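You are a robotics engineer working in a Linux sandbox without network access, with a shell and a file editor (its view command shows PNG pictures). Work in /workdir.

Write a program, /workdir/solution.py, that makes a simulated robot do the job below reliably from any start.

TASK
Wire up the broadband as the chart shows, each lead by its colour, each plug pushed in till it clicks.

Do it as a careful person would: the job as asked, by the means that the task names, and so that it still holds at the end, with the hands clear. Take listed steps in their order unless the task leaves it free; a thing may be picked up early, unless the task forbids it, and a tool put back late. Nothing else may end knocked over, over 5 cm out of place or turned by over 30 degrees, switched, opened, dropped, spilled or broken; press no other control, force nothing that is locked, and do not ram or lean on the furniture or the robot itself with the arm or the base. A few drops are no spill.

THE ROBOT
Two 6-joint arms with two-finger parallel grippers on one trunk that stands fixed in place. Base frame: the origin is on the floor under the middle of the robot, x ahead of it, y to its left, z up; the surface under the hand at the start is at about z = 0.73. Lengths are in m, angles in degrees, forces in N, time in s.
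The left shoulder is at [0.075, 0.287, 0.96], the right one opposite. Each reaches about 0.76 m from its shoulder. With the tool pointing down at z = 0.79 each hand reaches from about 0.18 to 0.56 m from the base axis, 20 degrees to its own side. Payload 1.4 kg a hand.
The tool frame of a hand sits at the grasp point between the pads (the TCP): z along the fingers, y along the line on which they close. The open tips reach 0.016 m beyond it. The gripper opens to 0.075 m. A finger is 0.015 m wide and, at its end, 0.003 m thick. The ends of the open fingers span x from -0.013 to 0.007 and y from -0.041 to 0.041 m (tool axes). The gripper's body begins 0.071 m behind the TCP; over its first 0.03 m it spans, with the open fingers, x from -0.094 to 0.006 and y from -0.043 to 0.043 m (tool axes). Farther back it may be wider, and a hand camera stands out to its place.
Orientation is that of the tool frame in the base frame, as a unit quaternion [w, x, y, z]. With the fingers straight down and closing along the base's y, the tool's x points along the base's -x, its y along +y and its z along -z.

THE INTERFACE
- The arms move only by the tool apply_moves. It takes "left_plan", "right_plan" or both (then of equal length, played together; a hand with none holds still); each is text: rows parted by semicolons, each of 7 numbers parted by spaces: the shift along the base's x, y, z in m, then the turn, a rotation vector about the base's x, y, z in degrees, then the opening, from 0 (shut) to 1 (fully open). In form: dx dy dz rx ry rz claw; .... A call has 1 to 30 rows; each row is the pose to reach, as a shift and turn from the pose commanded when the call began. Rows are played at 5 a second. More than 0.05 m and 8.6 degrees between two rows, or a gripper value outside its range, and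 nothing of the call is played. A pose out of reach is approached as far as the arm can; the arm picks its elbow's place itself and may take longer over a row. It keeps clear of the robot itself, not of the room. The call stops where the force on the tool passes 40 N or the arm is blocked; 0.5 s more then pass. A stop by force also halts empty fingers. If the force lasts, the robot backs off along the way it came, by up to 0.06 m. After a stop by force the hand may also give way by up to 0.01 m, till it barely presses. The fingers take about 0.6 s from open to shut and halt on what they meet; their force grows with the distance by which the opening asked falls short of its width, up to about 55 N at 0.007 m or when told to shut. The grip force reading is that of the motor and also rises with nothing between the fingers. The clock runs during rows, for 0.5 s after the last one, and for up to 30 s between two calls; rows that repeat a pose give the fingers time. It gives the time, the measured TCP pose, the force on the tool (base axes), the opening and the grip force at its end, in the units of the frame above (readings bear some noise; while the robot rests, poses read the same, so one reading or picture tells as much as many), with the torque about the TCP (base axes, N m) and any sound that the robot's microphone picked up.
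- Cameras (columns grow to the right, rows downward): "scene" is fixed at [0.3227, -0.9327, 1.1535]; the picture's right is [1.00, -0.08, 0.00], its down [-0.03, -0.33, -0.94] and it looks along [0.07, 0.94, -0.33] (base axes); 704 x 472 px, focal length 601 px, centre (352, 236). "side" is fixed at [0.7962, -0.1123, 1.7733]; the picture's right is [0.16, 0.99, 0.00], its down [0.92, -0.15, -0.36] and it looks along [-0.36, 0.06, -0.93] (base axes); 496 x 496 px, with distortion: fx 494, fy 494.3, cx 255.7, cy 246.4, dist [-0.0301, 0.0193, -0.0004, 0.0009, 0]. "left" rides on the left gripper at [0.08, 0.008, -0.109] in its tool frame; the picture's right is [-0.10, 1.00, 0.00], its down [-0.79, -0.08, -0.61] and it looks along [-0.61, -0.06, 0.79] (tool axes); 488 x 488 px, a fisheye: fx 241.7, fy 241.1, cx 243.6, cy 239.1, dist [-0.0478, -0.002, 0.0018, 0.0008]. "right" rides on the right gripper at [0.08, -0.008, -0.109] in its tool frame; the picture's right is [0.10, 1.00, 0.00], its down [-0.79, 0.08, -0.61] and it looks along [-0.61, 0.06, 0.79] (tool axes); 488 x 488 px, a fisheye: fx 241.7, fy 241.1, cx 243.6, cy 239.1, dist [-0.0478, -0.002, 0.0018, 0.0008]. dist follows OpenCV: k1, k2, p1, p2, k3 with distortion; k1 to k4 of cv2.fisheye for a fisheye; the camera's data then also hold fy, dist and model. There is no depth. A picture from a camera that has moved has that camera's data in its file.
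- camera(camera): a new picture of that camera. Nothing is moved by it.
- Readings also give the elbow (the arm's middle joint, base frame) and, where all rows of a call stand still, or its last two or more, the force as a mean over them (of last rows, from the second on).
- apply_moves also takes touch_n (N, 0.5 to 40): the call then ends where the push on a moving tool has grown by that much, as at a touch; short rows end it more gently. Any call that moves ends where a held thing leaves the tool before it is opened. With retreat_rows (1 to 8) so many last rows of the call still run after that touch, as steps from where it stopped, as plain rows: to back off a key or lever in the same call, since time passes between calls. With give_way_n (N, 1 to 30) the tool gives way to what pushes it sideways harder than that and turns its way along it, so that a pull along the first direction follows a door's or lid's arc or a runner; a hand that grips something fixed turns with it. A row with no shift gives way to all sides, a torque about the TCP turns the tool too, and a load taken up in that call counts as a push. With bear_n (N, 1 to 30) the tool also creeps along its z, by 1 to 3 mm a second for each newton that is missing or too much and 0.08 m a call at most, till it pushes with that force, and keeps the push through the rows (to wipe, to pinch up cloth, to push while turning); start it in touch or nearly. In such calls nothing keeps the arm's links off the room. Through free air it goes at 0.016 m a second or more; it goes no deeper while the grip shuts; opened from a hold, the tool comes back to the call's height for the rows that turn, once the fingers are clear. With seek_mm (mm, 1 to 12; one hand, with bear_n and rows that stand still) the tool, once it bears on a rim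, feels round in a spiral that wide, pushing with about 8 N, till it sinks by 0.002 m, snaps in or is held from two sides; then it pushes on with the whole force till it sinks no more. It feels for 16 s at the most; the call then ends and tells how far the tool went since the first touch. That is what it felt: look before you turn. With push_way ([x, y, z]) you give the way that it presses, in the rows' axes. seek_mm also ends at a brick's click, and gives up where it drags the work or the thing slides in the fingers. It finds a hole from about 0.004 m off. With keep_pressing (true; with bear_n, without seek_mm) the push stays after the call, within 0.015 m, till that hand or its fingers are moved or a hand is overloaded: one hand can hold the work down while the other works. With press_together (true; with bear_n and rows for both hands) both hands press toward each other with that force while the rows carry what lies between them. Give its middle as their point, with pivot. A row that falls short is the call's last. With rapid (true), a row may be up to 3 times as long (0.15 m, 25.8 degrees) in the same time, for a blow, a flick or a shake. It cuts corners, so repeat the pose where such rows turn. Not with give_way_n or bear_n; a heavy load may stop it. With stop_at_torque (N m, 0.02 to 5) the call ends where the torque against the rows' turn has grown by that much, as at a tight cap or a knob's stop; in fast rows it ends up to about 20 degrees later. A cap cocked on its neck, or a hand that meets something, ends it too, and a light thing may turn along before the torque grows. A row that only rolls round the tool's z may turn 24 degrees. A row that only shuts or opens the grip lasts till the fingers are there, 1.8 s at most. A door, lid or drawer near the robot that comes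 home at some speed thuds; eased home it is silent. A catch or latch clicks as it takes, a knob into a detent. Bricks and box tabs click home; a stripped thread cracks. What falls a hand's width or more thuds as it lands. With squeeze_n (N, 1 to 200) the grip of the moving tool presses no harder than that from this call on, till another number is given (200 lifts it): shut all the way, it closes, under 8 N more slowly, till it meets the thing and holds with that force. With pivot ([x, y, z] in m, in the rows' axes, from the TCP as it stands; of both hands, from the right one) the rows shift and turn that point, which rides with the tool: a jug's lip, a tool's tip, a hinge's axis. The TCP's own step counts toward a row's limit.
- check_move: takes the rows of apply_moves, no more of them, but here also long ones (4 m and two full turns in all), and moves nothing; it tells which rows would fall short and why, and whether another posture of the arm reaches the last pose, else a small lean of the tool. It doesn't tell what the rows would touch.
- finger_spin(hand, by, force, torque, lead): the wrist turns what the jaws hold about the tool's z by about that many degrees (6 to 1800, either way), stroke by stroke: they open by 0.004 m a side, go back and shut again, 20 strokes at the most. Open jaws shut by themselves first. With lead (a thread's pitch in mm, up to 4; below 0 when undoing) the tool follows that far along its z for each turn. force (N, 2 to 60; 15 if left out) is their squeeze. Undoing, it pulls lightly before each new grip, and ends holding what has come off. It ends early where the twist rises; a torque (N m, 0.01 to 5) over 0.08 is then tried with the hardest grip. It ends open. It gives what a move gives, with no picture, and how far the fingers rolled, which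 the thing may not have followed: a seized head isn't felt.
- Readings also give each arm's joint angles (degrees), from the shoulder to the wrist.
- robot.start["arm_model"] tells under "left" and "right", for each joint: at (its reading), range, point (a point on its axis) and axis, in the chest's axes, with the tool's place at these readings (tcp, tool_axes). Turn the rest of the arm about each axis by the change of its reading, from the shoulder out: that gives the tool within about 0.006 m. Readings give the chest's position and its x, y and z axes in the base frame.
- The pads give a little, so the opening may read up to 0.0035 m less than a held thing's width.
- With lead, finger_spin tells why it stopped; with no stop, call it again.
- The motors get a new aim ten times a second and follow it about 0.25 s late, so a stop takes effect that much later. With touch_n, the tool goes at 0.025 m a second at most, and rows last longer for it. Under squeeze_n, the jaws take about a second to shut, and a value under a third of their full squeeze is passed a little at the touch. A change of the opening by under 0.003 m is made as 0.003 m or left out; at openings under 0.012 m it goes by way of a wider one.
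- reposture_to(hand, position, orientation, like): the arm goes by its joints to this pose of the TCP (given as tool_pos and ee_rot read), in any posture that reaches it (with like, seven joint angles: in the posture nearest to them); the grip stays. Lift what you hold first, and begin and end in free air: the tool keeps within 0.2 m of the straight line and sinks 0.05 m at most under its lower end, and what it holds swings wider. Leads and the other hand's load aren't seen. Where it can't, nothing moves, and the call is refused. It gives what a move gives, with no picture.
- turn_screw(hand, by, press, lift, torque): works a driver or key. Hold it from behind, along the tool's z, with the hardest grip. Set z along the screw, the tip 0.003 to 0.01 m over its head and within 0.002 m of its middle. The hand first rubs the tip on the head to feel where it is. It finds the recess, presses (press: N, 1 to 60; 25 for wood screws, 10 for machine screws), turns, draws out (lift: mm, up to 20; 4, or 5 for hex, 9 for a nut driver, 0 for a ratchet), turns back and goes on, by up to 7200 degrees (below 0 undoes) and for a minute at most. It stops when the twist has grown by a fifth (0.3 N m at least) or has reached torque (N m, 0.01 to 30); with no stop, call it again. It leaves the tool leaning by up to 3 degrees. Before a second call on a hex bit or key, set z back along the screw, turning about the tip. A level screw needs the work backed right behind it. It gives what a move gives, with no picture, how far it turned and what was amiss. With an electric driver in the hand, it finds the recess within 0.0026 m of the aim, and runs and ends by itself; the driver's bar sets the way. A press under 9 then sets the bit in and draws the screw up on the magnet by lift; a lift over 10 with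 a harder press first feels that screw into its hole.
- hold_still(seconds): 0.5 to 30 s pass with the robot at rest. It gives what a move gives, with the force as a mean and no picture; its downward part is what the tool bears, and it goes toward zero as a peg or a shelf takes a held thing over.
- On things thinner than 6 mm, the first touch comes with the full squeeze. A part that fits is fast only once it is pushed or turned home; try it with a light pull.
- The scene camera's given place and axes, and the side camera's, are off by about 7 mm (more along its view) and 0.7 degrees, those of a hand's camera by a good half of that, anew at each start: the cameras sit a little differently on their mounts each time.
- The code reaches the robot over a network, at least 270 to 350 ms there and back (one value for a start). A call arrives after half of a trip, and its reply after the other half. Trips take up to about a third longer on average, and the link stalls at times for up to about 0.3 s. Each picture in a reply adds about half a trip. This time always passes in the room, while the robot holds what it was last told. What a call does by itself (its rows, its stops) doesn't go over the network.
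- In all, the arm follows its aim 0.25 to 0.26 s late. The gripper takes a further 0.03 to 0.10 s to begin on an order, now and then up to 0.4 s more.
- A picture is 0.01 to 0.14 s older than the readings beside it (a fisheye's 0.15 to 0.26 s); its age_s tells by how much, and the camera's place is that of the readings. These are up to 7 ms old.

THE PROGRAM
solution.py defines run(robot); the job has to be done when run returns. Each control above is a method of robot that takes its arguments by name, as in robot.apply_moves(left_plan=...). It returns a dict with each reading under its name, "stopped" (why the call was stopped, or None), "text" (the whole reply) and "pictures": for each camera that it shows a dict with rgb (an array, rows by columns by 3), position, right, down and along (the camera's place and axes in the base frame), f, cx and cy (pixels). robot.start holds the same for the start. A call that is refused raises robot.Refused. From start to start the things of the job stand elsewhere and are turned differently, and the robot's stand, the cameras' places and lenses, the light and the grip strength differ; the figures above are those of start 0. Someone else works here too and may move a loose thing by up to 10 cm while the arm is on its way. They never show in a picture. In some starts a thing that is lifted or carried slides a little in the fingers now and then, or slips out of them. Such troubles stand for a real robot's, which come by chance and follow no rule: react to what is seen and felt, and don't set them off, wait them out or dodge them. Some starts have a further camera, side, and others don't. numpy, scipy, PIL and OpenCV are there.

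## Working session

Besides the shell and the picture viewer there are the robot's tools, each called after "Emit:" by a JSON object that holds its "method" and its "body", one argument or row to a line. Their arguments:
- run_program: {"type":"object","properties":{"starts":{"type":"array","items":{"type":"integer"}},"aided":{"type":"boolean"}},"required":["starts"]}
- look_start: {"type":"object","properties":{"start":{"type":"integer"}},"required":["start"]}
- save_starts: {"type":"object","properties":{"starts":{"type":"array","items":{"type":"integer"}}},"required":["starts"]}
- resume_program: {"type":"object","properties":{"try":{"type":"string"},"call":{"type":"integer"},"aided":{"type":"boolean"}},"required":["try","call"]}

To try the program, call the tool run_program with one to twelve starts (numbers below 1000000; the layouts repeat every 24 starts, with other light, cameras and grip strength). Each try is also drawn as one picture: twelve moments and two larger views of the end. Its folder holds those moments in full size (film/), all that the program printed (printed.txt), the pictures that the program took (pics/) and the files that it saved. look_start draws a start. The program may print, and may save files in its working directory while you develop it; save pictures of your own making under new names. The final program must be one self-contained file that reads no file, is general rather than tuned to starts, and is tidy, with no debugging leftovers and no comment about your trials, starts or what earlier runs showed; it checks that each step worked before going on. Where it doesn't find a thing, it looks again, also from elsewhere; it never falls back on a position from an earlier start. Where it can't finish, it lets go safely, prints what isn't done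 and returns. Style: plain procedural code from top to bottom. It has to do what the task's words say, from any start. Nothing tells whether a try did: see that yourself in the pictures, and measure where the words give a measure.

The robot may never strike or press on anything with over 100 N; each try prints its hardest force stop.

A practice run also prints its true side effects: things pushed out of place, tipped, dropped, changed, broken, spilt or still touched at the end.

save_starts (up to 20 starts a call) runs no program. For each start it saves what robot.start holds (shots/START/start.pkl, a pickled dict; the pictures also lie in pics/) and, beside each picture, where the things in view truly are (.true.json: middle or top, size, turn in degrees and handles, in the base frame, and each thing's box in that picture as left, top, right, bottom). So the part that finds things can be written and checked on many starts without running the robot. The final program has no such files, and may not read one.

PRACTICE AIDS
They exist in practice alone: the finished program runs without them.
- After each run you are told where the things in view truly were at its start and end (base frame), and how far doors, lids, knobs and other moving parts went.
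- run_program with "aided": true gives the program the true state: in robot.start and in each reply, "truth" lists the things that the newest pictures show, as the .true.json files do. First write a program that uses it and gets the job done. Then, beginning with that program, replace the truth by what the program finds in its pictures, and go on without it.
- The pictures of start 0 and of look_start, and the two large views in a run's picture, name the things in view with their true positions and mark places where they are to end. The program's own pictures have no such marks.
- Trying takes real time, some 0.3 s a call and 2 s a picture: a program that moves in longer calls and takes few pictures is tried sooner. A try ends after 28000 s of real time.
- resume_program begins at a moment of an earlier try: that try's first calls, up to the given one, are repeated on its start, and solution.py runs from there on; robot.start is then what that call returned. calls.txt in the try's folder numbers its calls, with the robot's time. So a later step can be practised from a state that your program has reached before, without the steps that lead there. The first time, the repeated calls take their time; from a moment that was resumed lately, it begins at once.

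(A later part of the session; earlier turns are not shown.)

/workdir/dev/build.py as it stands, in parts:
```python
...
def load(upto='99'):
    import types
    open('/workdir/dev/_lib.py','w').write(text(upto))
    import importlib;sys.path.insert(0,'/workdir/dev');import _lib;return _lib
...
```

Emit:
{"method": "run_program", "body": {
  "starts": [61,62,67,74,75,77,78,79],
  "aided": true
}}

```text
start 61: the program ran to its end; ended at 540 s after 343 calls; force stops 0; side effects: none; picture: runs/030_start61/film.png
truly, at the start (base frame, m): yellow lead middle [0.36, -0.113, 0.732]; yellow plug middle [0.459, -0.026, 0.736], turned -70.0 degrees; yellow plug middle [0.492, -0.116, 0.736], turned -70.0 degrees; blue lead middle [0.355, 0.102, 0.732]; blue plug middle [0.467, 0.172, 0.736], turned -79.0 degrees; blue plug middle [0.485, 0.078, 0.736], turned -79.0 degrees; black lead middle [0.381, -0.524, 0.732]; black plug middle [0.47, -0.429, 0.736], turned -65.0 degrees; black plug middle [0.511, -0.516, 0.736], turned -65.0 degrees; red lead middle [0.244, 0.228, 0.731]; red plug middle [0.371, 0.261, 0.736], turned -97.0 degrees; red plug middle [0.36, 0.171, 0.736], turned -94.0 degrees; white lead middle [0.385, -0.254, 0.732]; white plug middle [0.513, -0.232, 0.735], turned -102.0 degrees; white plug middle [0.492, -0.326, 0.734], turned -102.0 degrees
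truly, at the end (base frame, m): yellow lead middle [0.489, -0.04, 0.758]; yellow plug middle [0.547, 0.065, 0.776], turned -90.0 degrees; yellow plug middle [0.649, -0.085, 0.776], turned -90.0 degrees; blue lead middle [0.44, -0.12, 0.752]; blue plug middle [0.547, 0.006, 0.776], turned -88.0 degrees; blue plug middle [0.548, -0.227, 0.776], turned -90.0 degrees; black lead middle [0.495, -0.241, 0.756]; black plug middle [0.648, -0.139, 0.776], turned -90.0 degrees; black plug middle [0.546, -0.372, 0.776], turned -90.0 degrees; red lead middle [0.428, 0.178, 0.752]; red plug middle [0.547, 0.24, 0.775], turned -90.0 degrees; red plug middle [0.547, 0.123, 0.776], turned -90.0 degrees; white lead middle [0.453, -0.333, 0.755]; white plug middle [0.546, -0.428, 0.776], turned -90.0 degrees; white plug middle [0.544, -0.283, 0.776], turned -90.0 degrees; thumb nut middle [0.33, -0.65, 0.741], turned -90.0 degrees

start 62: the program ran to its end; ended at 553 s after 345 calls; force stops 0; side effects: none; picture: runs/030_start62/film.png
truly, at the start (base frame, m): yellow lead middle [0.337, -0.043, 0.732]; yellow plug middle [0.458, 0.004, 0.736], turned -88.0 degrees; yellow plug middle [0.461, -0.091, 0.736], turned -95.0 degrees; blue lead middle [0.311, 0.077, 0.732]; blue plug middle [0.412, 0.165, 0.736], turned -68.0 degrees; blue plug middle [0.439, 0.074, 0.736], turned -71.0 degrees; black lead middle [0.37, -0.344, 0.733]; black plug middle [0.501, -0.334, 0.736], turned -107.0 degrees; black plug middle [0.471, -0.425, 0.736], turned -110.0 degrees; red lead middle [0.382, 0.397, 0.732]; red plug middle [0.513, 0.408, 0.736], turned -106.0 degrees; red plug middle [0.486, 0.316, 0.736], turned -106.0 degrees; white lead middle [0.329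, -0.256, 0.733]; white plug middle [0.441, -0.182, 0.735], turned -78.0 degrees; white plug middle [0.452, -0.279, 0.735], turned -74.0 degrees
truly, at the end (base frame, m): yellow lead middle [0.489, 0.011, 0.755]; yellow plug middle [0.547, 0.115, 0.776], turned -90.0 degrees; yellow plug middle [0.649, -0.035, 0.776], turned -90.0 degrees; blue lead middle [0.439, -0.056, 0.749]; blue plug middle [0.547, 0.057, 0.776], turned -90.0 degrees; blue plug middle [0.547, -0.176, 0.776], turned -92.0 degrees; black lead middle [0.498, -0.206, 0.764]; black plug middle [0.648, -0.089, 0.776], turned -90.0 degrees; black plug middle [0.546, -0.322, 0.776], turned -90.0 degrees; red lead middle [0.428, 0.229, 0.753]; red plug middle [0.547, 0.29, 0.776], turned -90.0 degrees; red plug middle [0.547, 0.173, 0.776], turned -90.0 degrees; white lead middle [0.47, -0.259, 0.765]; white plug middle [0.546, -0.378, 0.776], turned -91.0 degrees; white plug middle [0.544, -0.232, 0.776], turned -92.0 degrees; thumb nut middle [0.33, -0.6, 0.741], turned -90.0 degrees

start 67: the program ran to its end; ended at 682 s after 416 calls; force stops 0; side effects: none; picture: runs/030_start67/film.png
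truly, at the start (base frame, m): yellow lead middle [0.313, -0.08, 0.732]; yellow plug middle [0.44, -0.046, 0.736], turned -96.0 degrees; yellow plug middle [0.43, -0.141, 0.736], turned -96.0 degrees; blue lead middle [0.216, -0.059, 0.732]; blue plug middle [0.316, 0.026, 0.736], turned -71.0 degrees; blue plug middle [0.348, -0.064, 0.736], turned -71.0 degrees; black lead middle [0.31, -0.46, 0.732]; black plug middle [0.421, -0.391, 0.736], turned -80.0 degrees; black plug middle [0.438, -0.485, 0.736], turned -80.0 degrees; red lead middle [0.287, 0.132, 0.732]; red plug middle [0.4, 0.201, 0.736], turned -80.0 degrees; red plug middle [0.416, 0.106, 0.736], turned -80.0 degrees; white lead middle [0.339, -0.225, 0.732]; white plug middle [0.463, -0.185, 0.735], turned -93.0 degrees; white plug middle [0.456, -0.28, 0.734], turned -93.0 degrees
truly, at the end (base frame, m): yellow lead middle [0.441, -0.044, 0.752]; yellow plug middle [0.497, 0.065, 0.776], turned -89.0 degrees; yellow plug middle [0.599, -0.085, 0.776], turned -90.0 degrees; blue lead middle [0.389, -0.106, 0.753]; blue plug middle [0.497, 0.007, 0.776], turned -90.0 degrees; blue plug middle [0.497, -0.227, 0.777], turned -90.0 degrees; black lead middle [0.446, -0.237, 0.752]; black plug middle [0.598, -0.139, 0.776], turned -89.0 degrees; black plug middle [0.496, -0.372, 0.776], turned -91.0 degrees; red lead middle [0.378, 0.178, 0.753]; red plug middle [0.497, 0.24, 0.776], turned -90.0 degrees; red plug middle [0.497, 0.123, 0.776], turned -90.0 degrees; white lead middle [0.397, -0.354, 0.753]; white plug middle [0.495, -0.428, 0.776], turned -90.0 degrees; white plug middle [0.494, -0.284, 0.775], turned -88.0 degrees; thumb nut middle [0.35, -0.65, 0.741], turned -90.0 degrees

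start 74: the program ran to its end; ended at 560 s after 346 calls; force stops 0; side effects: none; picture: runs/030_start74/film.png
truly, at the start (base frame, m): yellow lead middle [0.321, -0.098, 0.734]; yellow plug middle [0.416, -0.008, 0.736], turned -65.0 degrees; yellow plug middle [0.455, -0.095, 0.737], turned -73.0 degrees; blue lead middle [0.379, 0.059, 0.732]; blue plug middle [0.49, 0.084, 0.736], turned -84.0 degrees; blue plug middle [0.501, -0.011, 0.736], turned -84.0 degrees; black lead middle [0.368, -0.389, 0.732]; black plug middle [0.494, -0.355, 0.736], turned -96.0 degrees; black plug middle [0.483, -0.45, 0.736], turned -96.0 degrees; red lead middle [0.281, 0.242, 0.732]; red plug middle [0.397, 0.306, 0.736], turned -82.0 degrees; red plug middle [0.409, 0.211, 0.736], turned -82.0 degrees; white lead middle [0.342, -0.142, 0.732]; white plug middle [0.466, -0.183, 0.735], turned -129.0 degrees; white plug middle [0.403, -0.256, 0.734], turned -125.0 degrees
truly, at the end (base frame, m): yellow lead middle [0.495, -0.055, 0.758]; yellow plug middle [0.547, 0.065, 0.776], turned -90.0 degrees; yellow plug middle [0.649, -0.085, 0.776], turned -88.0 degrees; blue lead middle [0.456, -0.079, 0.753]; blue plug middle [0.547, 0.007, 0.776], turned -90.0 degrees; blue plug middle [0.548, -0.227, 0.776], turned -90.0 degrees; black lead middle [0.495, -0.241, 0.756]; black plug middle [0.648, -0.139, 0.776], turned -90.0 degrees; black plug middle [0.546, -0.372, 0.776], turned -90.0 degrees; red lead middle [0.428, 0.179, 0.753]; red plug middle [0.547, 0.24, 0.776], turned -90.0 degrees; red plug middle [0.547, 0.123, 0.776], turned -90.0 degrees; white lead middle [0.453, -0.333, 0.755]; white plug middle [0.545, -0.428, 0.776],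 turned -90.0 degrees; white plug middle [0.544, -0.283, 0.776], turned -90.0 degrees; thumb nut middle [0.33, -0.65, 0.741], turned -90.0 degrees

start 75: the program ran to its end; ended at 553 s after 335 calls; force stops 0; side effects: none; picture: runs/030_start75/film.png
truly, at the start (base frame, m): yellow lead middle [0.317, -0.009, 0.732]; yellow plug middle [0.449, -0.02, 0.736], turned -116.0 degrees; yellow plug middle [0.407, -0.106, 0.736], turned -116.0 degrees; blue lead middle [0.307, 0.147, 0.732]; blue plug middle [0.43, 0.194, 0.736], turned -90.0 degrees; blue plug middle [0.43, 0.098, 0.736], turned -90.0 degrees; black lead middle [0.29, -0.252, 0.732]; black plug middle [0.404, -0.188, 0.736], turned -82.0 degrees; black plug middle [0.416, -0.283, 0.736], turned -82.0 degrees; red lead middle [0.376, 0.365, 0.732]; red plug middle [0.501, 0.41, 0.736], turned -91.0 degrees; red plug middle [0.498, 0.314, 0.736], turned -92.0 degrees; white lead middle [0.372, -0.153, 0.733]; white plug middle [0.508, -0.147, 0.735], turned -117.0 degrees; white plug middle [0.464, -0.233, 0.734], turned -117.0 degrees
truly, at the end (base frame, m): yellow lead middle [0.487, 0.017, 0.754]; yellow plug middle [0.547, 0.115, 0.776], turned -90.0 degrees; yellow plug middle [0.649, -0.035, 0.776], turned -90.0 degrees; blue lead middle [0.453, -0.03, 0.752]; blue plug middle [0.547, 0.057, 0.776], turned -90.0 degrees; blue plug middle [0.547, -0.176, 0.776], turned -91.0 degrees; black lead middle [0.495, -0.197, 0.757]; black plug middle [0.648, -0.089, 0.775], turned -90.0 degrees; black plug middle [0.546, -0.322, 0.776], turned -90.0 degrees; red lead middle [0.428, 0.229, 0.752]; red plug middle [0.547, 0.29, 0.776], turned -90.0 degrees;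 red plug middle [0.547, 0.173, 0.776], turned -90.0 degrees; white lead middle [0.452, -0.293, 0.756]; white plug middle [0.546, -0.378, 0.776], turned -90.0 degrees; white plug middle [0.544, -0.233, 0.776], turned -88.0 degrees; thumb nut middle [0.33, -0.6, 0.741], turned -90.0 degrees

start 77: the program ran to its end; ended at 534 s after 335 calls; force stops 0; side effects: none; picture: runs/030_start77/film.png
truly, at the start (base frame, m): yellow lead middle [0.304, 0.006, 0.734]; yellow plug middle [0.419, 0.01, 0.736], turned -114.0 degrees; yellow plug middle [0.422, -0.076, 0.736], turned -108.0 degrees; blue lead middle [0.303, 0.021, 0.733]; blue plug middle [0.419, 0.074, 0.736], turned -89.0 degrees; blue plug middle [0.431, -0.013, 0.736], turned -86.0 degrees; black lead middle [0.251, -0.278, 0.733]; black plug middle [0.371, -0.278, 0.737], turned -115.0 degrees; black plug middle [0.355, -0.368, 0.736], turned -118.0 degrees; red lead middle [0.349, 0.266, 0.732]; red plug middle [0.478, 0.237, 0.736], turned -124.0 degrees; red plug middle [0.424, 0.157, 0.736], turned -124.0 degrees; white lead middle [0.308, -0.201, 0.732]; white plug middle [0.413, -0.122, 0.735], turned -73.0 degrees; white plug middle [0.435, -0.215, 0.734], turned -77.0 degrees
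truly, at the end (base frame, m): yellow lead middle [0.489, 0.012, 0.752]; yellow plug middle [0.547, 0.115, 0.776], turned -90.0 degrees; yellow plug middle [0.649, -0.035, 0.776], turned -90.0 degrees; blue lead middle [0.439, -0.06, 0.751]; blue plug middle [0.547, 0.057, 0.776], turned -90.0 degrees; blue plug middle [0.547, -0.177, 0.776], turned -90.0 degrees; black lead middle [0.494, -0.197, 0.764]; black plug middle [0.648, -0.089, 0.776], turned -90.0 degrees; black plug middle [0.546, -0.322, 0.776], turned -90.0 degrees; red lead middle [0.428, 0.228, 0.753]; red plug middle [0.547, 0.29, 0.776], turned -90.0 degrees; red plug middle [0.547, 0.173, 0.776], turned -90.0 degrees; white lead middle [0.451, -0.295, 0.756]; white plug middle [0.545, -0.378, 0.776], turned -90.0 degrees; white plug middle [0.543, -0.235, 0.776], turned -82.0 degrees; thumb nut middle [0.33, -0.6, 0.741], turned -90.0 degrees

start 78: the program ran to its end; ended at 561 s after 336 calls; force stops 0; side effects: none; picture: runs/030_start78/film.png
truly, at the start (base frame, m): yellow lead middle [0.335, -0.032, 0.732]; yellow plug middle [0.452, 0.03, 0.736], turned -83.0 degrees; yellow plug middle [0.463, -0.065, 0.736], turned -83.0 degrees; blue lead middle [0.352, 0.162, 0.732]; blue plug middle [0.48, 0.195, 0.736], turned -97.0 degrees; blue plug middle [0.468, 0.099, 0.736], turned -97.0 degrees; black lead middle [0.29, -0.354, 0.733]; black plug middle [0.411, -0.291, 0.736], turned -81.0 degrees; black plug middle [0.409, -0.393, 0.736], turned -85.0 degrees; red lead middle [0.372, 0.345, 0.732]; red plug middle [0.503, 0.33, 0.736], turned -118.0 degrees; red plug middle [0.458, 0.245, 0.736], turned -118.0 degrees; white lead middle [0.37, -0.266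, 0.732]; white plug middle [0.479, -0.19, 0.735], turned -77.0 degrees; white plug middle [0.495, -0.285, 0.734], turned -74.0 degrees
truly, at the end (base frame, m): yellow lead middle [0.488, 0.015, 0.752]; yellow plug middle [0.547, 0.115, 0.776], turned -90.0 degrees; yellow plug middle [0.649, -0.035, 0.776], turned -90.0 degrees; blue lead middle [0.438, -0.059, 0.752]; blue plug middle [0.547, 0.057, 0.776], turned -90.0 degrees; blue plug middle [0.547, -0.176, 0.776], turned -90.0 degrees; black lead middle [0.497, -0.189, 0.752]; black plug middle [0.648, -0.089, 0.776], turned -90.0 degrees; black plug middle [0.546, -0.322, 0.776], turned -90.0 degrees; red lead middle [0.428, 0.229, 0.753]; red plug middle [0.547, 0.29, 0.776], turned -90.0 degrees; red plug middle [0.547, 0.173, 0.776], turned -90.0 degrees; white lead middle [0.451, -0.289, 0.754]; white plug middle [0.546, -0.378, 0.776], turned -91.0 degrees; white plug middle [0.544, -0.233, 0.775], turned -90.0 degrees; thumb nut middle [0.33, -0.6, 0.741], turned -90.0 degrees

start 79: the program ran to its end; ended at 600 s after 373 calls; force stops 1, the hardest at 40 N; side effects: none; picture: runs/030_start79/film.png
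truly, at the start (base frame, m): yellow lead middle [0.347, 0.058, 0.732]; yellow plug middle [0.475, 0.091, 0.736], turned -98.0 degrees; yellow plug middle [0.463, -0.004, 0.736], turned -98.0 degrees; blue lead middle [0.327, 0.172, 0.732]; blue plug middle [0.43, 0.252, 0.736], turned -73.0 degrees; blue plug middle [0.458, 0.16, 0.736], turned -73.0 degrees; black lead middle [0.317, -0.354, 0.732]; black plug middle [0.39, -0.246, 0.736], turned -56.0 degrees; black plug middle [0.444, -0.326, 0.736], turned -56.0 degrees; red lead middle [0.355, 0.39, 0.732]; red plug middle [0.475, 0.444, 0.736], turned -87.0 degrees; red plug middle [0.48, 0.348, 0.736], turned -87.0 degrees; white lead middle [0.366, -0.182, 0.732]; white plug middle [0.477, -0.115, 0.735], turned -81.0 degrees; white plug middle [0.492, -0.21, 0.734], turned -81.0 degrees; thumb nut middle [0.33, -0.55, 0.741], turned -90.0 degrees
truly, at the end (base frame, m): yellow lead middle [0.49, 0.062, 0.752]; yellow plug middle [0.547, 0.165, 0.776], turned -90.0 degrees; yellow plug middle [0.649, 0.015, 0.776], turned -90.0 degrees; blue lead middle [0.439, -0.012, 0.751]; blue plug middle [0.547, 0.107, 0.776], turned -89.0 degrees; blue plug middle [0.547, -0.127, 0.776], turned -90.0 degrees; black lead middle [0.495, -0.154, 0.764]; black plug middle [0.648, -0.039, 0.776], turned -90.0 degrees; black plug middle [0.546, -0.272, 0.776], turned -90.0 degrees; red lead middle [0.428, 0.279, 0.752]; red plug middle [0.547, 0.34, 0.776], turned -90.0 degrees; red plug middle [0.547, 0.223, 0.776], turned -90.0 degrees; white lead middle [0.446, -0.243, 0.754]; white plug middle [0.546, -0.328, 0.776], turned -90.0 degrees; white plug middle [0.544, -0.183, 0.775], turned -90.0 degrees; thumb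 nut middle [0.33, -0.55, 0.741], turned -90.0 degrees
```

```bash
cd /workdir; dev/rep.sh 030 | cut -c1-420; cat runs/030_*/printed.txt; grep -n "HOME?" runs/030_start77/log.txt | cut -c1-150; grep -n "pop\|thud" runs/030_*/log.txt runs/029_*/log.txt | cut -c1-250
```

```text
== 030_start61 [343 540s] END
[32 41s] survey
@32 whi/DRI #12r [ -64 -247 ] -12 g12.1/p36 P-[ 9. -0.6 0.3] 22 went [ 9.5 -0.1 0.9] n (-5.8 0.2 -1.0) tilt 0 STOP(press) P+ -> home
@84 bla/BAC #26r [ -55 -371 ] -74 g10.9/p36 W P-[12. 1.1 0.4] 22 went [10.2 2.2 0.7] n (-3.3 -1.0 -1.0) tilt 0 STOP(press) P+ -> home
@213 red/ROU #61l [-198 250 ] -4 ERR[-3.95  0.26 -0.5 ] g13.9/p36 P+ -> home
@240 yel/ROU #68l [-103 56 ] 21 S g2.8/p14 -> shifted
@282 red/TEL #78l [-180 346 ] 50 g13.9/p36 P+ g13.9/p36 P-[1.5 0. 0. ] 22 went [ 0.2 -0.6 -0.1] n (10.9 0.0 -0.1) tilt -2 -> home
plain: 6
== 030_start62 [345 553s] END
[32 42s] survey
@80 whi/BAC #26r [-118 -152 ] 7 g15.0/p36 P-[11.8 1.2 2.2] 22 went [4.2 1.3 1. ] n (-5.0 -2.0 -3.0) tilt 0 STOP(press) P+ -> home
@180 yel/ROU #54l [-105 34 ] 2 S g13.8/p14 -> shifted
@251 bla/FIB #71r [ -16 -317 ] -54 ERR[-0.84 -3.64  0.  ] S g2.0/p14 -> shifted
plain: 9
== 030_start67 [416 682s] END
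[32 43s] survey
@133 blu/ROU #40l [-191 103 ] 19 S g14.1/p0 -> shifted
@150 bla/FIB #42r [ -89 -311 ] 11 g11.0/p36 P-[13.2 -1.1 1.7] 22 went [11. -1.6 2.4] n (-5.3 1.3 -2.0) tilt 0 STOP(press) P+ -> home
@180 bla/BAC #49r [ -68 -364 ] -77 g11.0/p36 W P-[11.7 1.5 0.3] 22 went [8.8 1.9 0.5] n (-4.3 -2.0 0.0) tilt 0 STOP(press) P+ -> home
@208 whi/DRI #56r [ -52 -201 ] -4 g12.0/p36 P-[9.3 2. 0.1] 22 went [9.2 1.6 0.1] n (-5.8 -3.2 0.0) tilt 0 STOP(press) P+ -> home
@234 whi/BAC #63r [ -45 -105 ] -3 S g26.9/p14 off[-3.25, 0.36, 17.16] -> not gripped
@243 blu/ROU #65r [-128 135 ] 23 g14.1/p36 P-[15.4 -1. 1. ] 22 went [ 3. -2.1 -0.5] n (-3.1 0.0 -1.0) tilt 0 STOP(press) P+ -> home
@269 whi/BAC #72r [ -45 -105 ] -3 S g1.9/p14 -> shifted
@283 whi/BAC #75r [-91 -24 ] 18 S g14.9/p14 -> shifted
@299 whi/BAC #77r [-147 -55 ] 31 g15.0/p36 P-[14.5 0.4 -0.2] 22 went [ 7.2 -1. -1.1] n (-8.1 -1.0 0.0) tilt 0 STOP(press) P-[0 0 0] 28 went [-0.4 -1.3 -0.2] P+ -> home
@333 blu/DRI #87r [-89 6 ] 3 S g1.8/p0 -> shifted
@348 blu/DRI #89r [-100 -3 ] 19 S g14.1/p14 -> shifted
@362 blu/DRI #91r [-74 37 ] 22 g14.2/p36 P-[15.6 -0.4 0.5] 22 went [12.4 0.2 1.4] n (-5.1 -0.8 -1.3) tilt 3 STOP(press) P-[0 0 0] 28 went [ 1. -0.8 0.2] STOP(press) P+ -> home
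plain: 4
== 030_start74 [346 560s] END
[32 43s] survey
@133 whi/BAC #39r [-68 -92 ] 19 S g15.5/p14 -> shifted
@148 whi/BAC #41r [ -46 -128 ] 12 S g5.0/p14 -> shifted
@232 yel/ROU #63r [-141 77 ] 63 ERR[-9.93  8.12 -0.5 ] S g10.4/p14 -> shifted
plain: 10
== 030_start75 [335 553s] END
[32 45s] survey
@56 whi/DRI #19r [ -95 -204 ] -26 g12.2/p36 P-[10.1 -0.6 -0.1] 22 went [9. 1.3 0.1] n (-5.8 0.2 0.0) tilt 0 STOP(press) P+ -> home
    [116 191s] HOME? #35 USB [-0.8  2.9] true-est nose [ 0.75  0.   -0.41
@82 whi/BAC #26r [ -49 -118 ] -9 g14.8/p36 P-[13.7 0.4 -0.2] 22 went [ 5.6 0.7 -1.6] n (-6.0 -1.0 0.0) tilt 0 STOP(press) P-[0 0 0] 28 went [-0.2 1. 0.8] P+ -> home
@167 blu/ROU #50l [-127 136 ] 65 g14.1/p36 P+ g14.1/p37 P-[1.5 0. 0. ] 22 went [ 0.9 -0.2 1. ] n (10.9 0.0 0.4) tilt -1 -> home
plain: 7
== 030_start77 [335 534s] END
[32 43s] survey
@57 whi/DRI #19r [-122 -184 ] 14 -> put off/lost
@85 whi/DRI #27r [-122 -184 ] 14 g12.1/p36 P-[12.3 0.1 -0.4] 22 went [9.5 0.2 1.2] n (-8.8 -0.8 0.0) tilt 0 STOP(press) P+ -> home
@109 bla/FIB #33r [-166 -220 ] 42 -> put off/lost
@135 yel/ROU #41l [-143 41 ] -24 S g5.1/p14 -> shifted
plain: 9
== 030_start78 [336 561s] END
[32 45s] survey
@210 yel/ROU #61l [-112 60 ] 7 S g2.0/p14 -> shifted
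    [317 528s] HOME? #89 USB [3.2 5.6] true-est nose [-1.6   0.16 -0.21
plain: 10
== 030_start79 [373 600s] END
[32 41s] survey
@60 whi/DRI #19r [ -65 -230 ] 10 g12.1/p36 P-[ 8.2 -0.9 0.2] 22 went [ 4. -2. 0.6] n (-4.8 0.2 0.0) tilt 0 STOP(press) P+ -> home
@89 bla/BAC #26r [-115 -346 ] 32 g11.0/p36 P-[12.5 -0.8 -0. ] 22 went [10. -1.1 0.1] n (-5.3 0.0 0.0) tilt 0 STOP(press) P+ -> home
@139 bla/FIB #40r [-169 -265 ] 34 S g2.3/p0 -> shifted
@182 bla/FIB #50r [-173 -302 ] 66 S g4.7/p14 -> shifted
@304 red/TEL #80l [-83 420 ] 33 g14.0/p36 P-[14.8 -1.4 1.3] 22 went [ 2.9 -0.2 -0.2] n (-3.1 2.4 -2.0) tilt 0 STOP(press) P-[0 0 0] 28 went [-0.3 0.2 0. ] P+ -> home
    [357 573s] HOME? #97 USB [2.5 5. ] true-est nose [-2.74  1.52 -0.21
plain: 7
67:[57 87s] HOME? #18 PHONE [-0.5  7.2] true-est nose [-0.25  0.    0.  
108:[85 132s] HOME? #26 12 V [-0.5  5. ] true-est nose [0. 0. 0.] pitch/y
142:[109 173s] HOME? #32 USB [-1.8  7.5] true-est nose [-1.51  0.2   0.21
181:[135 215s] HOME? #40 USB [-0.2  6. ] true-est nose [-0.25  0.    0.  
239:[177 284s] HOME? #49 LAN [-0.8  6. ] true-est nose [-0.25  0.2   0.  
276:[205 330s] HOME? #57 LAN [0.8 6.8] true-est nose [-0.25  0.3   0.44
312:[232 373s] HOME? #64 LINE [0.2 6.9] true-est nose [-0.25  0.    0.  
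345:[256 412s] HOME? #71 WAN [0.5 8.8] true-est nose [-0.25  0.    0.  
378:[280 450s] HOME? #78 LAN [0.2 7.3] true-est nose [-0.25  0.    0.  
415:[308 496s] HOME? #85 POWER [-0.2  4.8] true-est nose [-0.    0.3   0.42
420:[311 501s] HOME? #86 USB [-0.2  6.3] true-est nose [-0.25  0.    0.  
423:[313 503s] HOME? #87 12 V [-0.8  5.5] true-est nose [-0.    0.    0.42
426:[315 505s] HOME? #88 USB [0.5 5.9] true-est nose [-1.72  1.33  0.39
429:[317 507s] HOME? #89 LAN [-0.2  6.1] true-est nose [-0.25  0.2   0.  
432:[319 509s] HOME? #90 POWER [-0.2  4.6] true-est nose [-0.    0.3   0.42
436:[322 513s] HOME? #91 LAN [0.2 6.9] true-est nose [-0.25  0.3   0.44
442:[327 523s] HOME? #92 LAN [0.2 7.1] true-est nose [-0.25  0.    0.  
445:[329 525s] HOME? #93 WAN [0.5 8.6] true-est nose [-0.25  0.    0.  
448:[331 527s] HOME? #94 PHONE [0.  7.3] true-est nose [-0.25  0.    0.  
451:[333 529s] HOME? #95 LINE [0.2 6.9] true-est nose [-0.25  0.    0.  
```

```bash
cd /workdir; sed -n 125,145p runs/030_start77/log.txt | cut -c1-260; cd dev; cat > t_usbc.py <<'E'
import pickle,glob,sys,numpy as np
for d in sorted(sum((glob.glob('/workdir/runs/%s_*'%r) for r in sys.argv[1:]),[])):
    L=pickle.load(open(d+'/log.pkl','rb'));last=None;out=[]
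    for i,e in enumerate(L):
        if ('DRIVE','USB') not in e['state']['seated'] and not (e['tag']=='is_home' and e['socket']==('DRIVE','USB')): continue
        for t in e['truth'] or []:
            if t['name']=='white plug' and t['size'][0]<0.014:
                k=(round(t['centre'][0]*1000)%50,int(t['yaw']),t['tilt'])
                if last is None or k[0]!=last[0] or abs(k[1]-last[1])>1 or abs(k[2]-last[2])>1: out.append('#%d %s/%s %s'%(i,e['tag'][:4],e['socket'][0][:3]+e['socket'][1][:3],k));last=k
    print(d[-11:],*out,sep=' | ')
E
python t_usbc.py 019 024 029 030
```

```text
[96 152s]   mv push_home r 4 [ -1.55  -1.11 -40.39   0.33   0.75  -0.1 ] short [-1.45  0.89 -1.99  0.07  0.06  0.1 ] F [ 0.4  0.1 -0.1] w 12.1/0 g54  
[97 152s] LOOK #29 push_home right marks 16 tool [ -56.78 -202.64   64.47] corr [-0.19  1.46 -0.49  0.09 -0.15  0.16]
[97 152s] HELD #29 score 4.1 fit (-1.0 -0.0 -1) true (-2.9 -1.1 0)
[98 154s]   mv push_home r 5 [ 12.31  -0.49  -5.43  -0.09 -19.79  -0.12] short [ 3.11  1.41  6.37 -0.08 -1.06  0.32] F [-1.7 -0.6 -0.2] w 12.1/0 g55  
[99 156s]   mv push_home r 2 [ 9.08  1.39  6.37 -0.13 -1.06  0.3 ] short [-2.22 -1.61 -2.83 -0.02  0.61 -0.03] F [ 4.4 -0.3 -2.2] w 12.1/0 g54  
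[100 156s] LOOK #30 push_home right marks 15 tool [ -36.42 -203.87   61.46] corr [ 0.25 -2.27 -0.48  0.02  0.21 -0.23]
[101 157s]   mv push_home r 2 [ 1.52  0.67 -2.35 -0.05  0.4   0.21] short [ 0.62  1.07  0.15 -0.08  0.18 -0.05] F [-5.1 -0.7  1.8] w 12.1/0 g54  
[102 157s] LOOK #31 push_home right marks 15 tool [ -35.52 -203.41   59.49] corr [ 0.    0.85  0.52 -0.06  0.03  0.13]
[103 163s]   mv press r 21 [12.24  0.1  -0.44 -0.    0.   -0.  ] short [ 2.84 -0.1  -1.64  0.29 -0.87 -0.14] F [-4.6 -0.5  2.1] w 12.1/0 g54  
[103 163s] PRESS USB-C False [12.3  0.1 -0.4] 22 went [9.5 0.2 1.2] true nose (-8.8 -0.8 0.0) tilt 0
[104 167s]   mv press r 29 [ 0.  0.  0.  0.  0. -0.] short [-4.9   0.6  -0.7  -0.    0.62 -0.  ] F [-0.2  0.4 -1.1] w 12.1/0 g54  ['heard: snap', 'stopped in row 17 (right hand): the arm was blocked; the commanded pose is now the measured one']
[105 169s]   mv press r 5 [0. 0. 0. 0. 0. 0.] short [-0.2  0.2  0.1  0.   0.   0. ] F [ 2.  -0.2  0.8] w 12.1/0 g54  
[105 169s] PRESS USB-C True [0 0 0] 28 went [ 5.1 -0.8  0.6] 
[106 170s]   mv set_grip r 2 [0. 0. 0. 0. 0. 0.] short [-3.7   0.   -0.8  -0.19  1.56 -0.19] F [ 0.7  0.2 -0.4] w 25.0/25 g0  
[107 172s]   mv let_go r 4 [-15.06  -0.01  38.13   0.    -0.    -0.  ] short [-5.16  1.09 -1.87 -0.01  1.09 -0.  ] F [ 1.2 -0.4 -1.1] w 25.0/25 g0  
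[108 173s]   mv look_from r 2 [-11.11   1.89  -1.86   0.08   2.53  -0.51] short [ 0.59  1.89  0.84  0.33 -0.36  0.55] F [ 0.2 -0.3 -0.4] w 28.9/29 g0  
[109 173s] LOOK #32 is_home right marks 22 tool [ -39.37 -205.47   98.93] corr [-0.59 -0.38 -0.24  0.07 -0.09 -0.  ]
[109 173s] HOME? #32 USB [-1.8  7.5] true-est nose [-1.51  0.2   0.21
[109 173s] ==== RESULT white ('DRIVE', 'USB') home
[109 173s] ORDER blaL 8.2 redL 8.3 yelL 8.5 bluL 8.5 yelR 8.5 whiR 9.6 bluR 12.9
[109 173s] ==== WIRE black ('FIBRE', 'POWER') [-166. -220.] 42
019_start24 | #26 look/BAC12  (44, -90, 91)
019_start34 | #33 look/BAC12  (44, -90, 91)
019_start40 | #19 look/ROUPHO (44, -90, 90)
019_start41 | #33 look/BACUSB (44, -90, 90)
019_start45 | #33 look/BACUSB (44, -90, 90)
019_start47 | #19 look/BAC12  (44, -90, 91)
024_start49 | #61 is_h/DRIUSB (44, -90, 90)
024_start52 | #46 is_h/DRIUSB (44, -90, 91)
024_start54 | #25 is_h/DRIUSB (44, -90, 89) | #35 push/FIBPOW (44, -88, 91)
024_start55 | #24 is_h/DRIUSB (44, -90, 87) | #34 push/BACUSB (44, -88, 89) | #41 insp/FIBPOW (43, -81, 91)
024_start56 | #18 is_h/DRIUSB (44, -90, 90)
024_start57 | #25 is_h/DRIUSB (44, -90, 88) | #29 push/BAC12  (44, -89, 90) | #72 push/FIBPOW (44, -92, 90)
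029_start59 | #37 is_h/DRIUSB (44, -90, 95) | #38 is_h/DRIUSB (44, -90, 89) | #49 push/FIBPOW (44, -90, 91)
029_start60 | #46 is_h/DRIUSB (44, -90, 90)
029_start63 | #18 is_h/DRIUSB (44, -90, 90)
029_start66 | #18 is_h/DRIUSB (44, -90, 91)
029_start68 | #18 is_h/DRIUSB (44, -90, 90) | #28 push/BAC12  (44, -90, 92)
029_start70 | #25 is_h/DRIUSB (44, -90, 90) | #84 insp/FIBPOW (44, -90, 92)
030_start61 | #18 is_h/DRIUSB (44, -90, 90) | #32 is_h/BAC12  (44, -90, 92)
030_start62 | #18 is_h/DRIUSB (44, -90, 89) | #76 push/FIBPOW (44, -92, 90)
030_start67 | #62 is_h/DRIUSB (44, -90, 90) | #74 insp/BACUSB (44, -92, 92) | #80 push/BACUSB (44, -90, 93) | #82 push/BACUSB (44, -88, 93)
030_start74 | #18 is_h/DRIUSB (44, -90, 90)
030_start75 | #25 is_h/DRIUSB (44, -90, 90) | #31 push/BACUSB (44, -88, 91)
030_start77 | #32 is_h/DRIUSB (43, -90, 88) | #36 push/BACUSB (43, -88, 89) | #40 is_h/BACUSB (43, -85, 90) | #82 push/FIBPOW (43, -83, 91)
030_start78 | #25 is_h/DRIUSB (43, -90, 90) | #28 push/BACUSB (43, -88, 91) | #30 push/BACUSB (43, -86, 91) | #90 is_h/DRIUSB (44, -90, 92)
030_start79 | #25 is_h/DRIUSB (44, -90, 89) | #39 is_h/BACUSB (44, -89, 91) | #42 insp/DRILAN (43, -71, 92) | #98 is_h/DRIUSB (44, -90, 94)
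```

```bash
cd /workdir; cat runs/*/log.txt | grep -o "'heard[^']*'" | sort | uniq -c; for d in runs/019_* runs/024_* runs/029_* runs/030_*; do echo -n "$(grep -c "heard: snap" $d/log.txt)/$(grep -c "heard.*pop" $d/log.txt) "; done; echo; grep -B6 -A12 "heard.*pop" runs/0[12]*/log.txt | cut -c1-250 | head -80
```

```text
      7 'heard: pop'
    406 'heard: snap'
      3 'heard: thud'
10/0 10/0 10/0 10/0 10/0 10/0 10/0 10/0 11/1 10/0 10/0 10/0 10/0 10/0 10/0 10/0 10/0 10/0 10/0 10/0 10/0 10/0 10/0 10/0 10/0 10/0 
runs/017_start14/log.txt-[359 570s]   mv set_astride r 3 [ -2.68  -0.56 -20.72  -0.38   0.54  -0.09] short [ 0.32 -0.06  1.28  0.31 -0.4  -0.21] F [-0.9 -0.3  0.3] w 14.9/15 g0  
runs/017_start14/log.txt-[360 571s]   mv set_astride r 2 [ 0.35 -0.06 -9.23  0.31 -0.4  -0.21] short [-2.15  0.34 -4.03  0.35  0.69  0.22] F [-3.7  0.   3.3] w 14.9/15 g0  
runs/017_start14/log.txt-[361 572s]   mv set_grip r 2 [0. 0. 0. 0. 0. 0.] short [ 2.2   2.    0.1   0.05 -0.49  0.26] F [0.  0.1 3.9] w 1.6/0 g59  
runs/017_start14/log.txt-[361 572s] GRIP right opening 15 width 1.6 pitch 14 off [-0.05 -2.35  2.43]
runs/017_start14/log.txt-[362 575s]   mv shift_plug r 12 [ -0.02 102.17   1.62   0.35   0.22   0.48] short [-0.42 87.17  1.42 13.55 -0.25  6.9 ] F [ -1.4 -19.5   1.3] w 1.6/0 g59  
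runs/017_start14/log.txt-[363 577s]   mv set_grip r 2 [0. 0. 0. 0. 0. 0.] short [ -2.2  -58.5    1.    -7.68   0.45  -5.35] F [ 0.4 -5.   2.6] w 14.6/15 g0  
runs/017_start14/log.txt:[364 579s]   mv let_go r 7 [-0.23 -0.05 82.2   0.   -0.    0.  ] short [  4.17 -28.75   6.8   -5.53  -0.94  -1.74] F [ 0.7 -0.1  0.2] w 14.6/15 g0  ['heard: pop']
runs/017_start14/log.txt-[364 579s] ==== RESULT black ('FIBRE', 'POWER') shifted
runs/017_start14/log.txt-[364 579s] ORDER 15.2 blaL
runs/017_start14/log.txt-[364 579s] ==== WIRE black ('FIBRE', 'POWER') [ -43. -232.] -73
runs/017_start14/log.txt-[365 582s]   mv inspect r 8 [ 67.61 -64.38  16.94   2.62   5.39  35.73] short [-1.79 -3.18 -5.06 -0.65  0.48 -0.09] F [-10.4  -0.9  -0.9] w 49.5/50 g0  
runs/017_start14/log.txt-[366 582s] LOOK #99 inspect right marks 17 tool [   1.19 -227.31  115.73] corr [-0.63  1.92  0.65 -0.12  0.04  0.01] sd [0.2  0.18 0.19 0.06 0.12 0.04]
runs/017_start14/log.txt-[366 582s] INSPECT #99 right True [ -24. -238.] -28 true-est nose [-1.03 -1.33  0.  ] pitch/yaw [ 0. -1.]
runs/017_start14/log.txt-[366 582s] SHIFTS [('[ -42. -229.] -28', 7, 0, '[ -45. -250.] -25'), ('[ -42. -229.] -28', 7, 0, '[ -46. -198.] -25')]
runs/017_start14/log.txt-[367 586s]   mv set_astride r 6 [-47.55   1.02 -15.91  -2.19  -5.45 -28.06] short [ 2.35  1.32  4.39  0.2  -0.69 -0.05] F [ 2.3 -0.2 -0.1] w 17.5/18 g0  
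runs/017_start14/log.txt-[368 586s] LOOK #100 set_astride right marks 14 tool [ -47.72 -229.86   95.29] corr [ 0.73 -2.08 -0.3   0.09 -0.01 -0.02] sd [0.23 0.21 0.29 0.07 0.12 0.06]
runs/017_start14/log.txt-[369 588s]   mv set_astride r 4 [  1.76   3.41 -54.    -0.06  -0.7   -0.01] short [-0.24 -0.09 -6.7  -0.36  0.55  0.03] F [-0.9 -0.9  0.4] w 17.5/18 g0  
runs/017_start14/log.txt-[370 589s]   mv set_astride r 3 [ -0.2   -0.08 -22.71  -0.36   0.55   0.03] short [-1.   -0.68 -5.31  0.27  0.64 -0.13] F [-3.  -0.6  4. ] w 17.5/18 g0  
runs/017_start14/log.txt-[371 590s]   mv set_astride r 2 [ -0.98  -0.68 -15.82   0.27   0.64  -0.13] short [ -0.78   0.22 -15.32   0.13   0.09  -0.01] F [-8.8 -0.7 11.5] w 17.3/18 g0  
--
runs/018_start10/log.txt-[466 819s] LOOK #115 hover left marks 10 tool [-40.45 135.79  95.78] corr [ 0.83  3.69 -0.57  0.17 -0.01  0.18] sd [0.2  0.25 0.4  0.12 0.16 0.07]
runs/018_start10/log.txt-[467 821s]   mv set_astride l 4 [ -0.4   -5.16 -55.66  -0.21  -0.2   -0.21] short [ -3.7    0.74 -16.96   0.21   0.69  -0.1 ] F [-2.6  1.3  4.7] w 15.0/15 g1  
runs/018_start10/log.txt-[468 823s]   mv set_astride l 3 [ -3.65   0.73 -32.95   0.21   0.69  -0.1 ] short [ -4.15   1.93 -27.05   0.91   1.07   0.41] F [-7.3  1.5 13.3] w 15.4/15 g2  
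runs/018_start10/log.txt-[469 824s]   mv set_astride l 3 [ -4.13   1.93 -37.54   0.91   1.07   0.41] short [ -4.13   2.83 -34.44   1.13   0.67   0.57] F [-7.7  1.2 25. ] w 15.0/15 g0  
runs/018_start10/log.txt-[470 826s]   mv set_grip l 2 [0. 0. 0. 0. 0. 0.] short [ 2.9   6.    7.6   0.86 -1.09 -0.1 ] F [-4.5 -0.2 21.3] w 0.0/0 g38  
runs/018_start10/log.txt-[470 826s] GRIP left width 0.0 pitch 0 off [ 1.34 -8.81 25.47]
runs/018_start10/log.txt:[471 827s]   mv set_grip l 2 [0. 0. 0. 0. 0. 0.] short [ 4.9  -0.8  -0.4   0.3  -1.01 -0.15] F [-6.7  1.5 22.6] w 11.8/13 g0  ['heard: pop']
runs/018_start10/log.txt-[472 829s]   mv let_go l 5 [-0.14  0.03 59.04  0.   -0.    0.  ] short [ 6.26 -4.97 61.64 -2.02 -0.86 -0.11] F [ 1.1 -1.3  2.4] w 12.8/13 g0  
runs/018_start10/log.txt-[472 829s] ==== RESULT red ('TELEPHONE', 'LINE') not gripped
runs/018_start10/log.txt-[472 829s] ORDER 18.0 redL
runs/018_start10/log.txt-[472 829s] ==== WIRE red ('TELEPHONE', 'LINE') [-21. 171.] 65
runs/018_start10/log.txt-[473 831s]   mv rise l 5 [-0.14  0.02 61.8  -0.    0.   -0.  ] short [-1.54 -2.28 12.   -0.74  0.38 -0.13] F [ 1.7 -0.8 -0.2] w 13.1/13 g0  
runs/018_start10/log.txt-[474 834s]   mv inspect l 12 [ 48.96  40.3   22.41   4.   -11.16 -59.  ] short [-0.84 -1.5  -0.69 -0.11  0.1  -0.45] F [-9.2  0.9 -1.2] w 49.9/50 g0  
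runs/018_start10/log.txt-[475 834s] LOOK #116 inspect left marks 18 tool [ -1.15 167.84 111.42] corr [-1.1  -4.23  0.72 -0.11  0.02 -0.18] sd [0.16 0.14 0.18 0.04 0.11 0.04]
runs/018_start10/log.txt-[475 834s] INSPECT #116 left True [-22. 173.] -121 true-est nose [-1.8   3.49 -0.5 ] pitch/yaw [0. 9.]
runs/018_start10/log.txt-[475 834s] SHIFTS [('[-10. 233.] -76', 4.4, 0, '[ 16. 263.] -113'), ('[-10. 233.] -76', 4.4, 0, '[-15. 272.] -95')]
runs/018_start10/log.txt-[475 834s] ==== RESULT red ('TELEPHONE', 'LINE') out of reach
runs/018_start10/log.txt-[475 834s] ORDER 19.4 redL
runs/018_start10/log.txt-[475 834s] ==== WIRE red ('TELEPHONE', 'LINE') [-22. 173.] -121
--
runs/018_start3/log.txt-[242 383s]   mv set_astride l 3 [ -1.47   0.71 -26.54   0.56   0.29   0.12] short [ -2.27   3.71 -17.44   1.13   0.39   0.01] F [-5.5  2.7  8.5] w 25.7/26 g0  
runs/018_start3/log.txt-[243 384s]   mv set_astride l 3 [ -2.23   3.69 -27.95   1.13   0.39   0.01] short [  1.47   4.19 -21.55   1.11  -0.47   0.39] F [-5.7  2.6 11.9] w 25.6/26 g0  
runs/018_start3/log.txt-[244 386s]   mv set_grip l 2 [0. 0. 0. 0. 0. 0.] short [-2.9   7.8   4.2   0.94  1.11  0.69] F [-4.  -1.7 11.5] w 2.2/0 g54  
runs/018_start3/log.txt-[244 386s] GRIP left width 2.2 pitch 0 off [  1.35 -12.15  15.73]
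runs/018_start3/log.txt-[245 388s]   mv shift_plug l 5 [-14.21  33.2  -11.96   1.71  -0.05 -14.91] short [-10.21  18.8   -7.56   2.87   3.46  -0.72] F [-3.8 -2.4 14.1] w 2.2/0 g54  
runs/018_start3/log.txt-[246 389s]   mv set_grip l 2 [0. 0. 0. 0. 0. 0.] short [ 2.2  -3.6   0.1  -0.79 -0.17  0.58] F [-3.8 -2.5 15.4] w 15.1/15 g0  
runs/018_start3/log.txt:[247 391s]   mv let_go l 6 [-0.4   0.16 73.53 -0.    0.   -0.  ] short [  3.2  -11.14  63.83  -2.06  -0.75  -0.7 ] F [ 3.6 -4.  -4.1] w 15.7/15 g2  ['heard: pop']
runs/018_start3/log.txt-[247 391s] ==== RESULT yellow ('ROUTER', 'WAN') shifted
runs/018_start3/log.txt-[247 391s] ORDER 2.0 yelL redL
runs/018_start3/log.txt-[247 391s] ==== WIRE yellow ('ROUTER', 'WAN') [-73. 107.] 25
runs/018_start3/log.txt-[248 393s]   mv rise l 5 [-0.33  0.16 63.75  0.   -0.    0.  ] short [ 11.57 -19.74  -6.75  -3.71  -3.16  -0.81] F [-4.3  0.9 -0.9] w 15.1/15 g0  
runs/018_start3/log.txt-[249 395s]   mv inspect l 6 [ 26.75 -15.44   2.14  -1.03 -12.53 -26.86] short [-1.05 -1.74 -0.36 -0.39  0.14 -0.07] F [ 0.  -0.1 -1.1] w 50.0/50 g0  
runs/018_start3/log.txt-[250 395s] LOOK #71 inspect left marks 15 tool [-51.99 108.66 109.91] corr [ 0.17  0.35 -0.49 -0.02  0.1   0.1 ] sd [0.22 0.18 0.26 0.03 0.14 0.04]
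runs/018_start3/log.txt-[250 395s] INSPECT #71 left True [-62.  87.] 44 true-est nose [ 1.19  1.12 -0.5 ] pitch/yaw [0. 0.]
runs/018_start3/log.txt-[251 399s]   mv hover l 10 [-14.98 -27.08 -12.01  10.49 -21.6   43.4 ] short [-1.38  0.42 -5.21  0.07  0.3   0.52] F [-3.   3.2 -0.6] w 31.1/31 g0  
runs/018_start3/log.txt-[252 399s] LOOK #72 hover left marks 13 tool [-66.78  81.01 105.92] corr [-0.32  0.36  0.68  0.45  0.09  0.01] sd [0.24 0.25 0.34 0.06 0.12 0.07]
runs/018_start3/log.txt-[253 401s]   mv set_astride l 5 [ -0.51   0.06 -64.72  -0.58   0.13   0.53] short [-0.21 -0.34  0.08 -0.21  0.35 -0.1 ] F [-4.1  4.3  0.8] w 31.1/31 g0  
runs/018_start3/log.txt-[254 403s]   mv set_astride l 2 [ -0.15  -0.38 -15.97  -0.21   0.35  -0.1 ] short [-0.45  0.22 -0.27  0.06  0.07 -0.16] F [ 0.1  0.7 -0.1] w 31.1/31 g0  
runs/018_start3/log.txt-[255 404s]   mv set_astride l 2 [ -0.42   0.19 -10.8    0.06   0.07  -0.16] short [-1.02  0.69 -3.2   0.31  0.33 -0.1 ] F [-0.7 -0.5  2.3] w 31.1/31 g0  
--
runs/024_start54/log.txt-[436 763s]   mv set_astride r 2 [ -3.16  -0.45 -19.62   0.35   0.64  -0.07] short [ 1.54  0.45 -1.42  0.16 -0.27 -0.16] F [-0.4  1.4  2.4] w 15.7/15 g0  
runs/024_start54/log.txt-[437 765s]   mv set_astride r 5 [  1.55   0.45 -12.02   0.16  -0.27  -0.16] short [ 0.95 -1.25 -4.62 -0.43 -0.25 -0.1 ] F [-3.2  1.4  4.7] w 15.7/15 g0  
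runs/024_start54/log.txt-[438 767s]   mv set_grip r 2 [0. 0. 0. 0. 0. 0.] short [ 0.8  -1.2   0.   -0.14 -0.28 -1.67] F [-2.4  2.4  3.3] w 10.4/0 g57  
runs/024_start54/log.txt-[438 767s] GRIP right width 10.4 pitch 14 off [-1.79  2.51  3.  ]
runs/024_start54/log.txt-[439 768s]   mv shift_plug r 2 [ 1.74 -2.45  6.61 -0.57 -0.54 -1.77] short [ 1.64 -2.35  6.31 -0.13 -0.49 -1.37] F [-0.6  1.1  1.4] w 10.4/0 g58  
runs/024_start54/log.txt-[440 770s]   mv shift_plug r 8 [-58.18 -37.4    6.42   0.16  -0.38  -1.39] short [-54.48 -30.5    3.42  -4.44  11.19  -2.91] F [12.1  7.5 -8.5] w 3.4/0 g57  
runs/024_start54/log.txt:[441 773s]   mv shift_plug r 9 [-54.47 -30.5   -4.3   -4.3   11.25  -2.9 ] short [50.23 34.3  -1.9   4.27 -9.82  6.1 ] F [-1.2  0.7  1. ] w 0.8/0 g57  ['heard: pop']
runs/024_start54/log.txt-[442 775s]   mv set_grip r 2 [0. 0. 0. 0. 0. 0.] short [ 0.8   0.8  -0.6   0.24 -0.43 -0.07] F [0.1 1.2 1.6] w 14.0/14 g0  
runs/024_start54/log.txt-[443 776s]   mv let_go r 3 [ 0.    0.01 18.23 -0.    0.    0.  ] short [ 2.5  -1.29  4.13 -0.1  -0.33  0.01] F [-0.6 -0.1 -1.6] w 14.0/14 g0  
runs/024_start54/log.txt-[444 778s]   mv let_go r 6 [ 2.24 -1.2  68.34 -0.1  -0.33  0.01] short [-0.96  0.7  -1.66 -0.18 -0.19 -0.  ] F [ 0.4 -0.2 -0.6] w 40.0/40 g0  
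runs/024_start54/log.txt-[444 778s] ==== RESULT white ('BACKUP', 'USB') shifted
runs/024_start54/log.txt-[444 778s] ORDER whiR 4.0
runs/024_start54/log.txt-[444 778s] ==== WIRE white ('BACKUP', 'USB') [ -44. -360.] 8
runs/024_start54/log.txt-[445 781s]   mv look_from r 7 [136.73  44.01  26.36   9.92  -2.88  32.22] short [-3.37  1.91 -5.64  0.53  0.76  0.44] F [ 1.  -0.5  1.6] w 75.0/75 g0  
runs/024_start54/log.txt-[446 781s] LOOK #121 inspect right marks 14 tool [ -27.85 -362.83  134.86] corr [-2.5  -0.73 -0.94  0.12 -0.12 -0.31] sd [0.37 0.21 0.36 0.08 0.14 0.06]
runs/024_start54/log.txt-[447 784s]   mv look_from r 4 [-89.89 -65.52  -2.66   0.59   9.11   0.9 ] short [ 3.41 -2.22  5.64 -0.38 -0.32 -0.18] F [-4.6  1.7 -0.7] w 75.0/75 g0  
runs/024_start54/log.txt-[448 784s] LOOK #122 inspect right marks 8 tool [-121.85 -425.42  125.54] corr [ 1.11  0.7   1.22  0.11 -0.04 -0.04] sd [0.85 0.74 0.85 0.14 0.23 0.12]
runs/024_start54/log.txt-[448 784s] INSPECT #122 right True [-149. -428.] -74 true-est nose [-1.75  0.67 -2.95] pitch/yaw [19.98  5.94] covers []
runs/024_start54/log.txt-[448 784s] ORDER whiR 4.0
--
```

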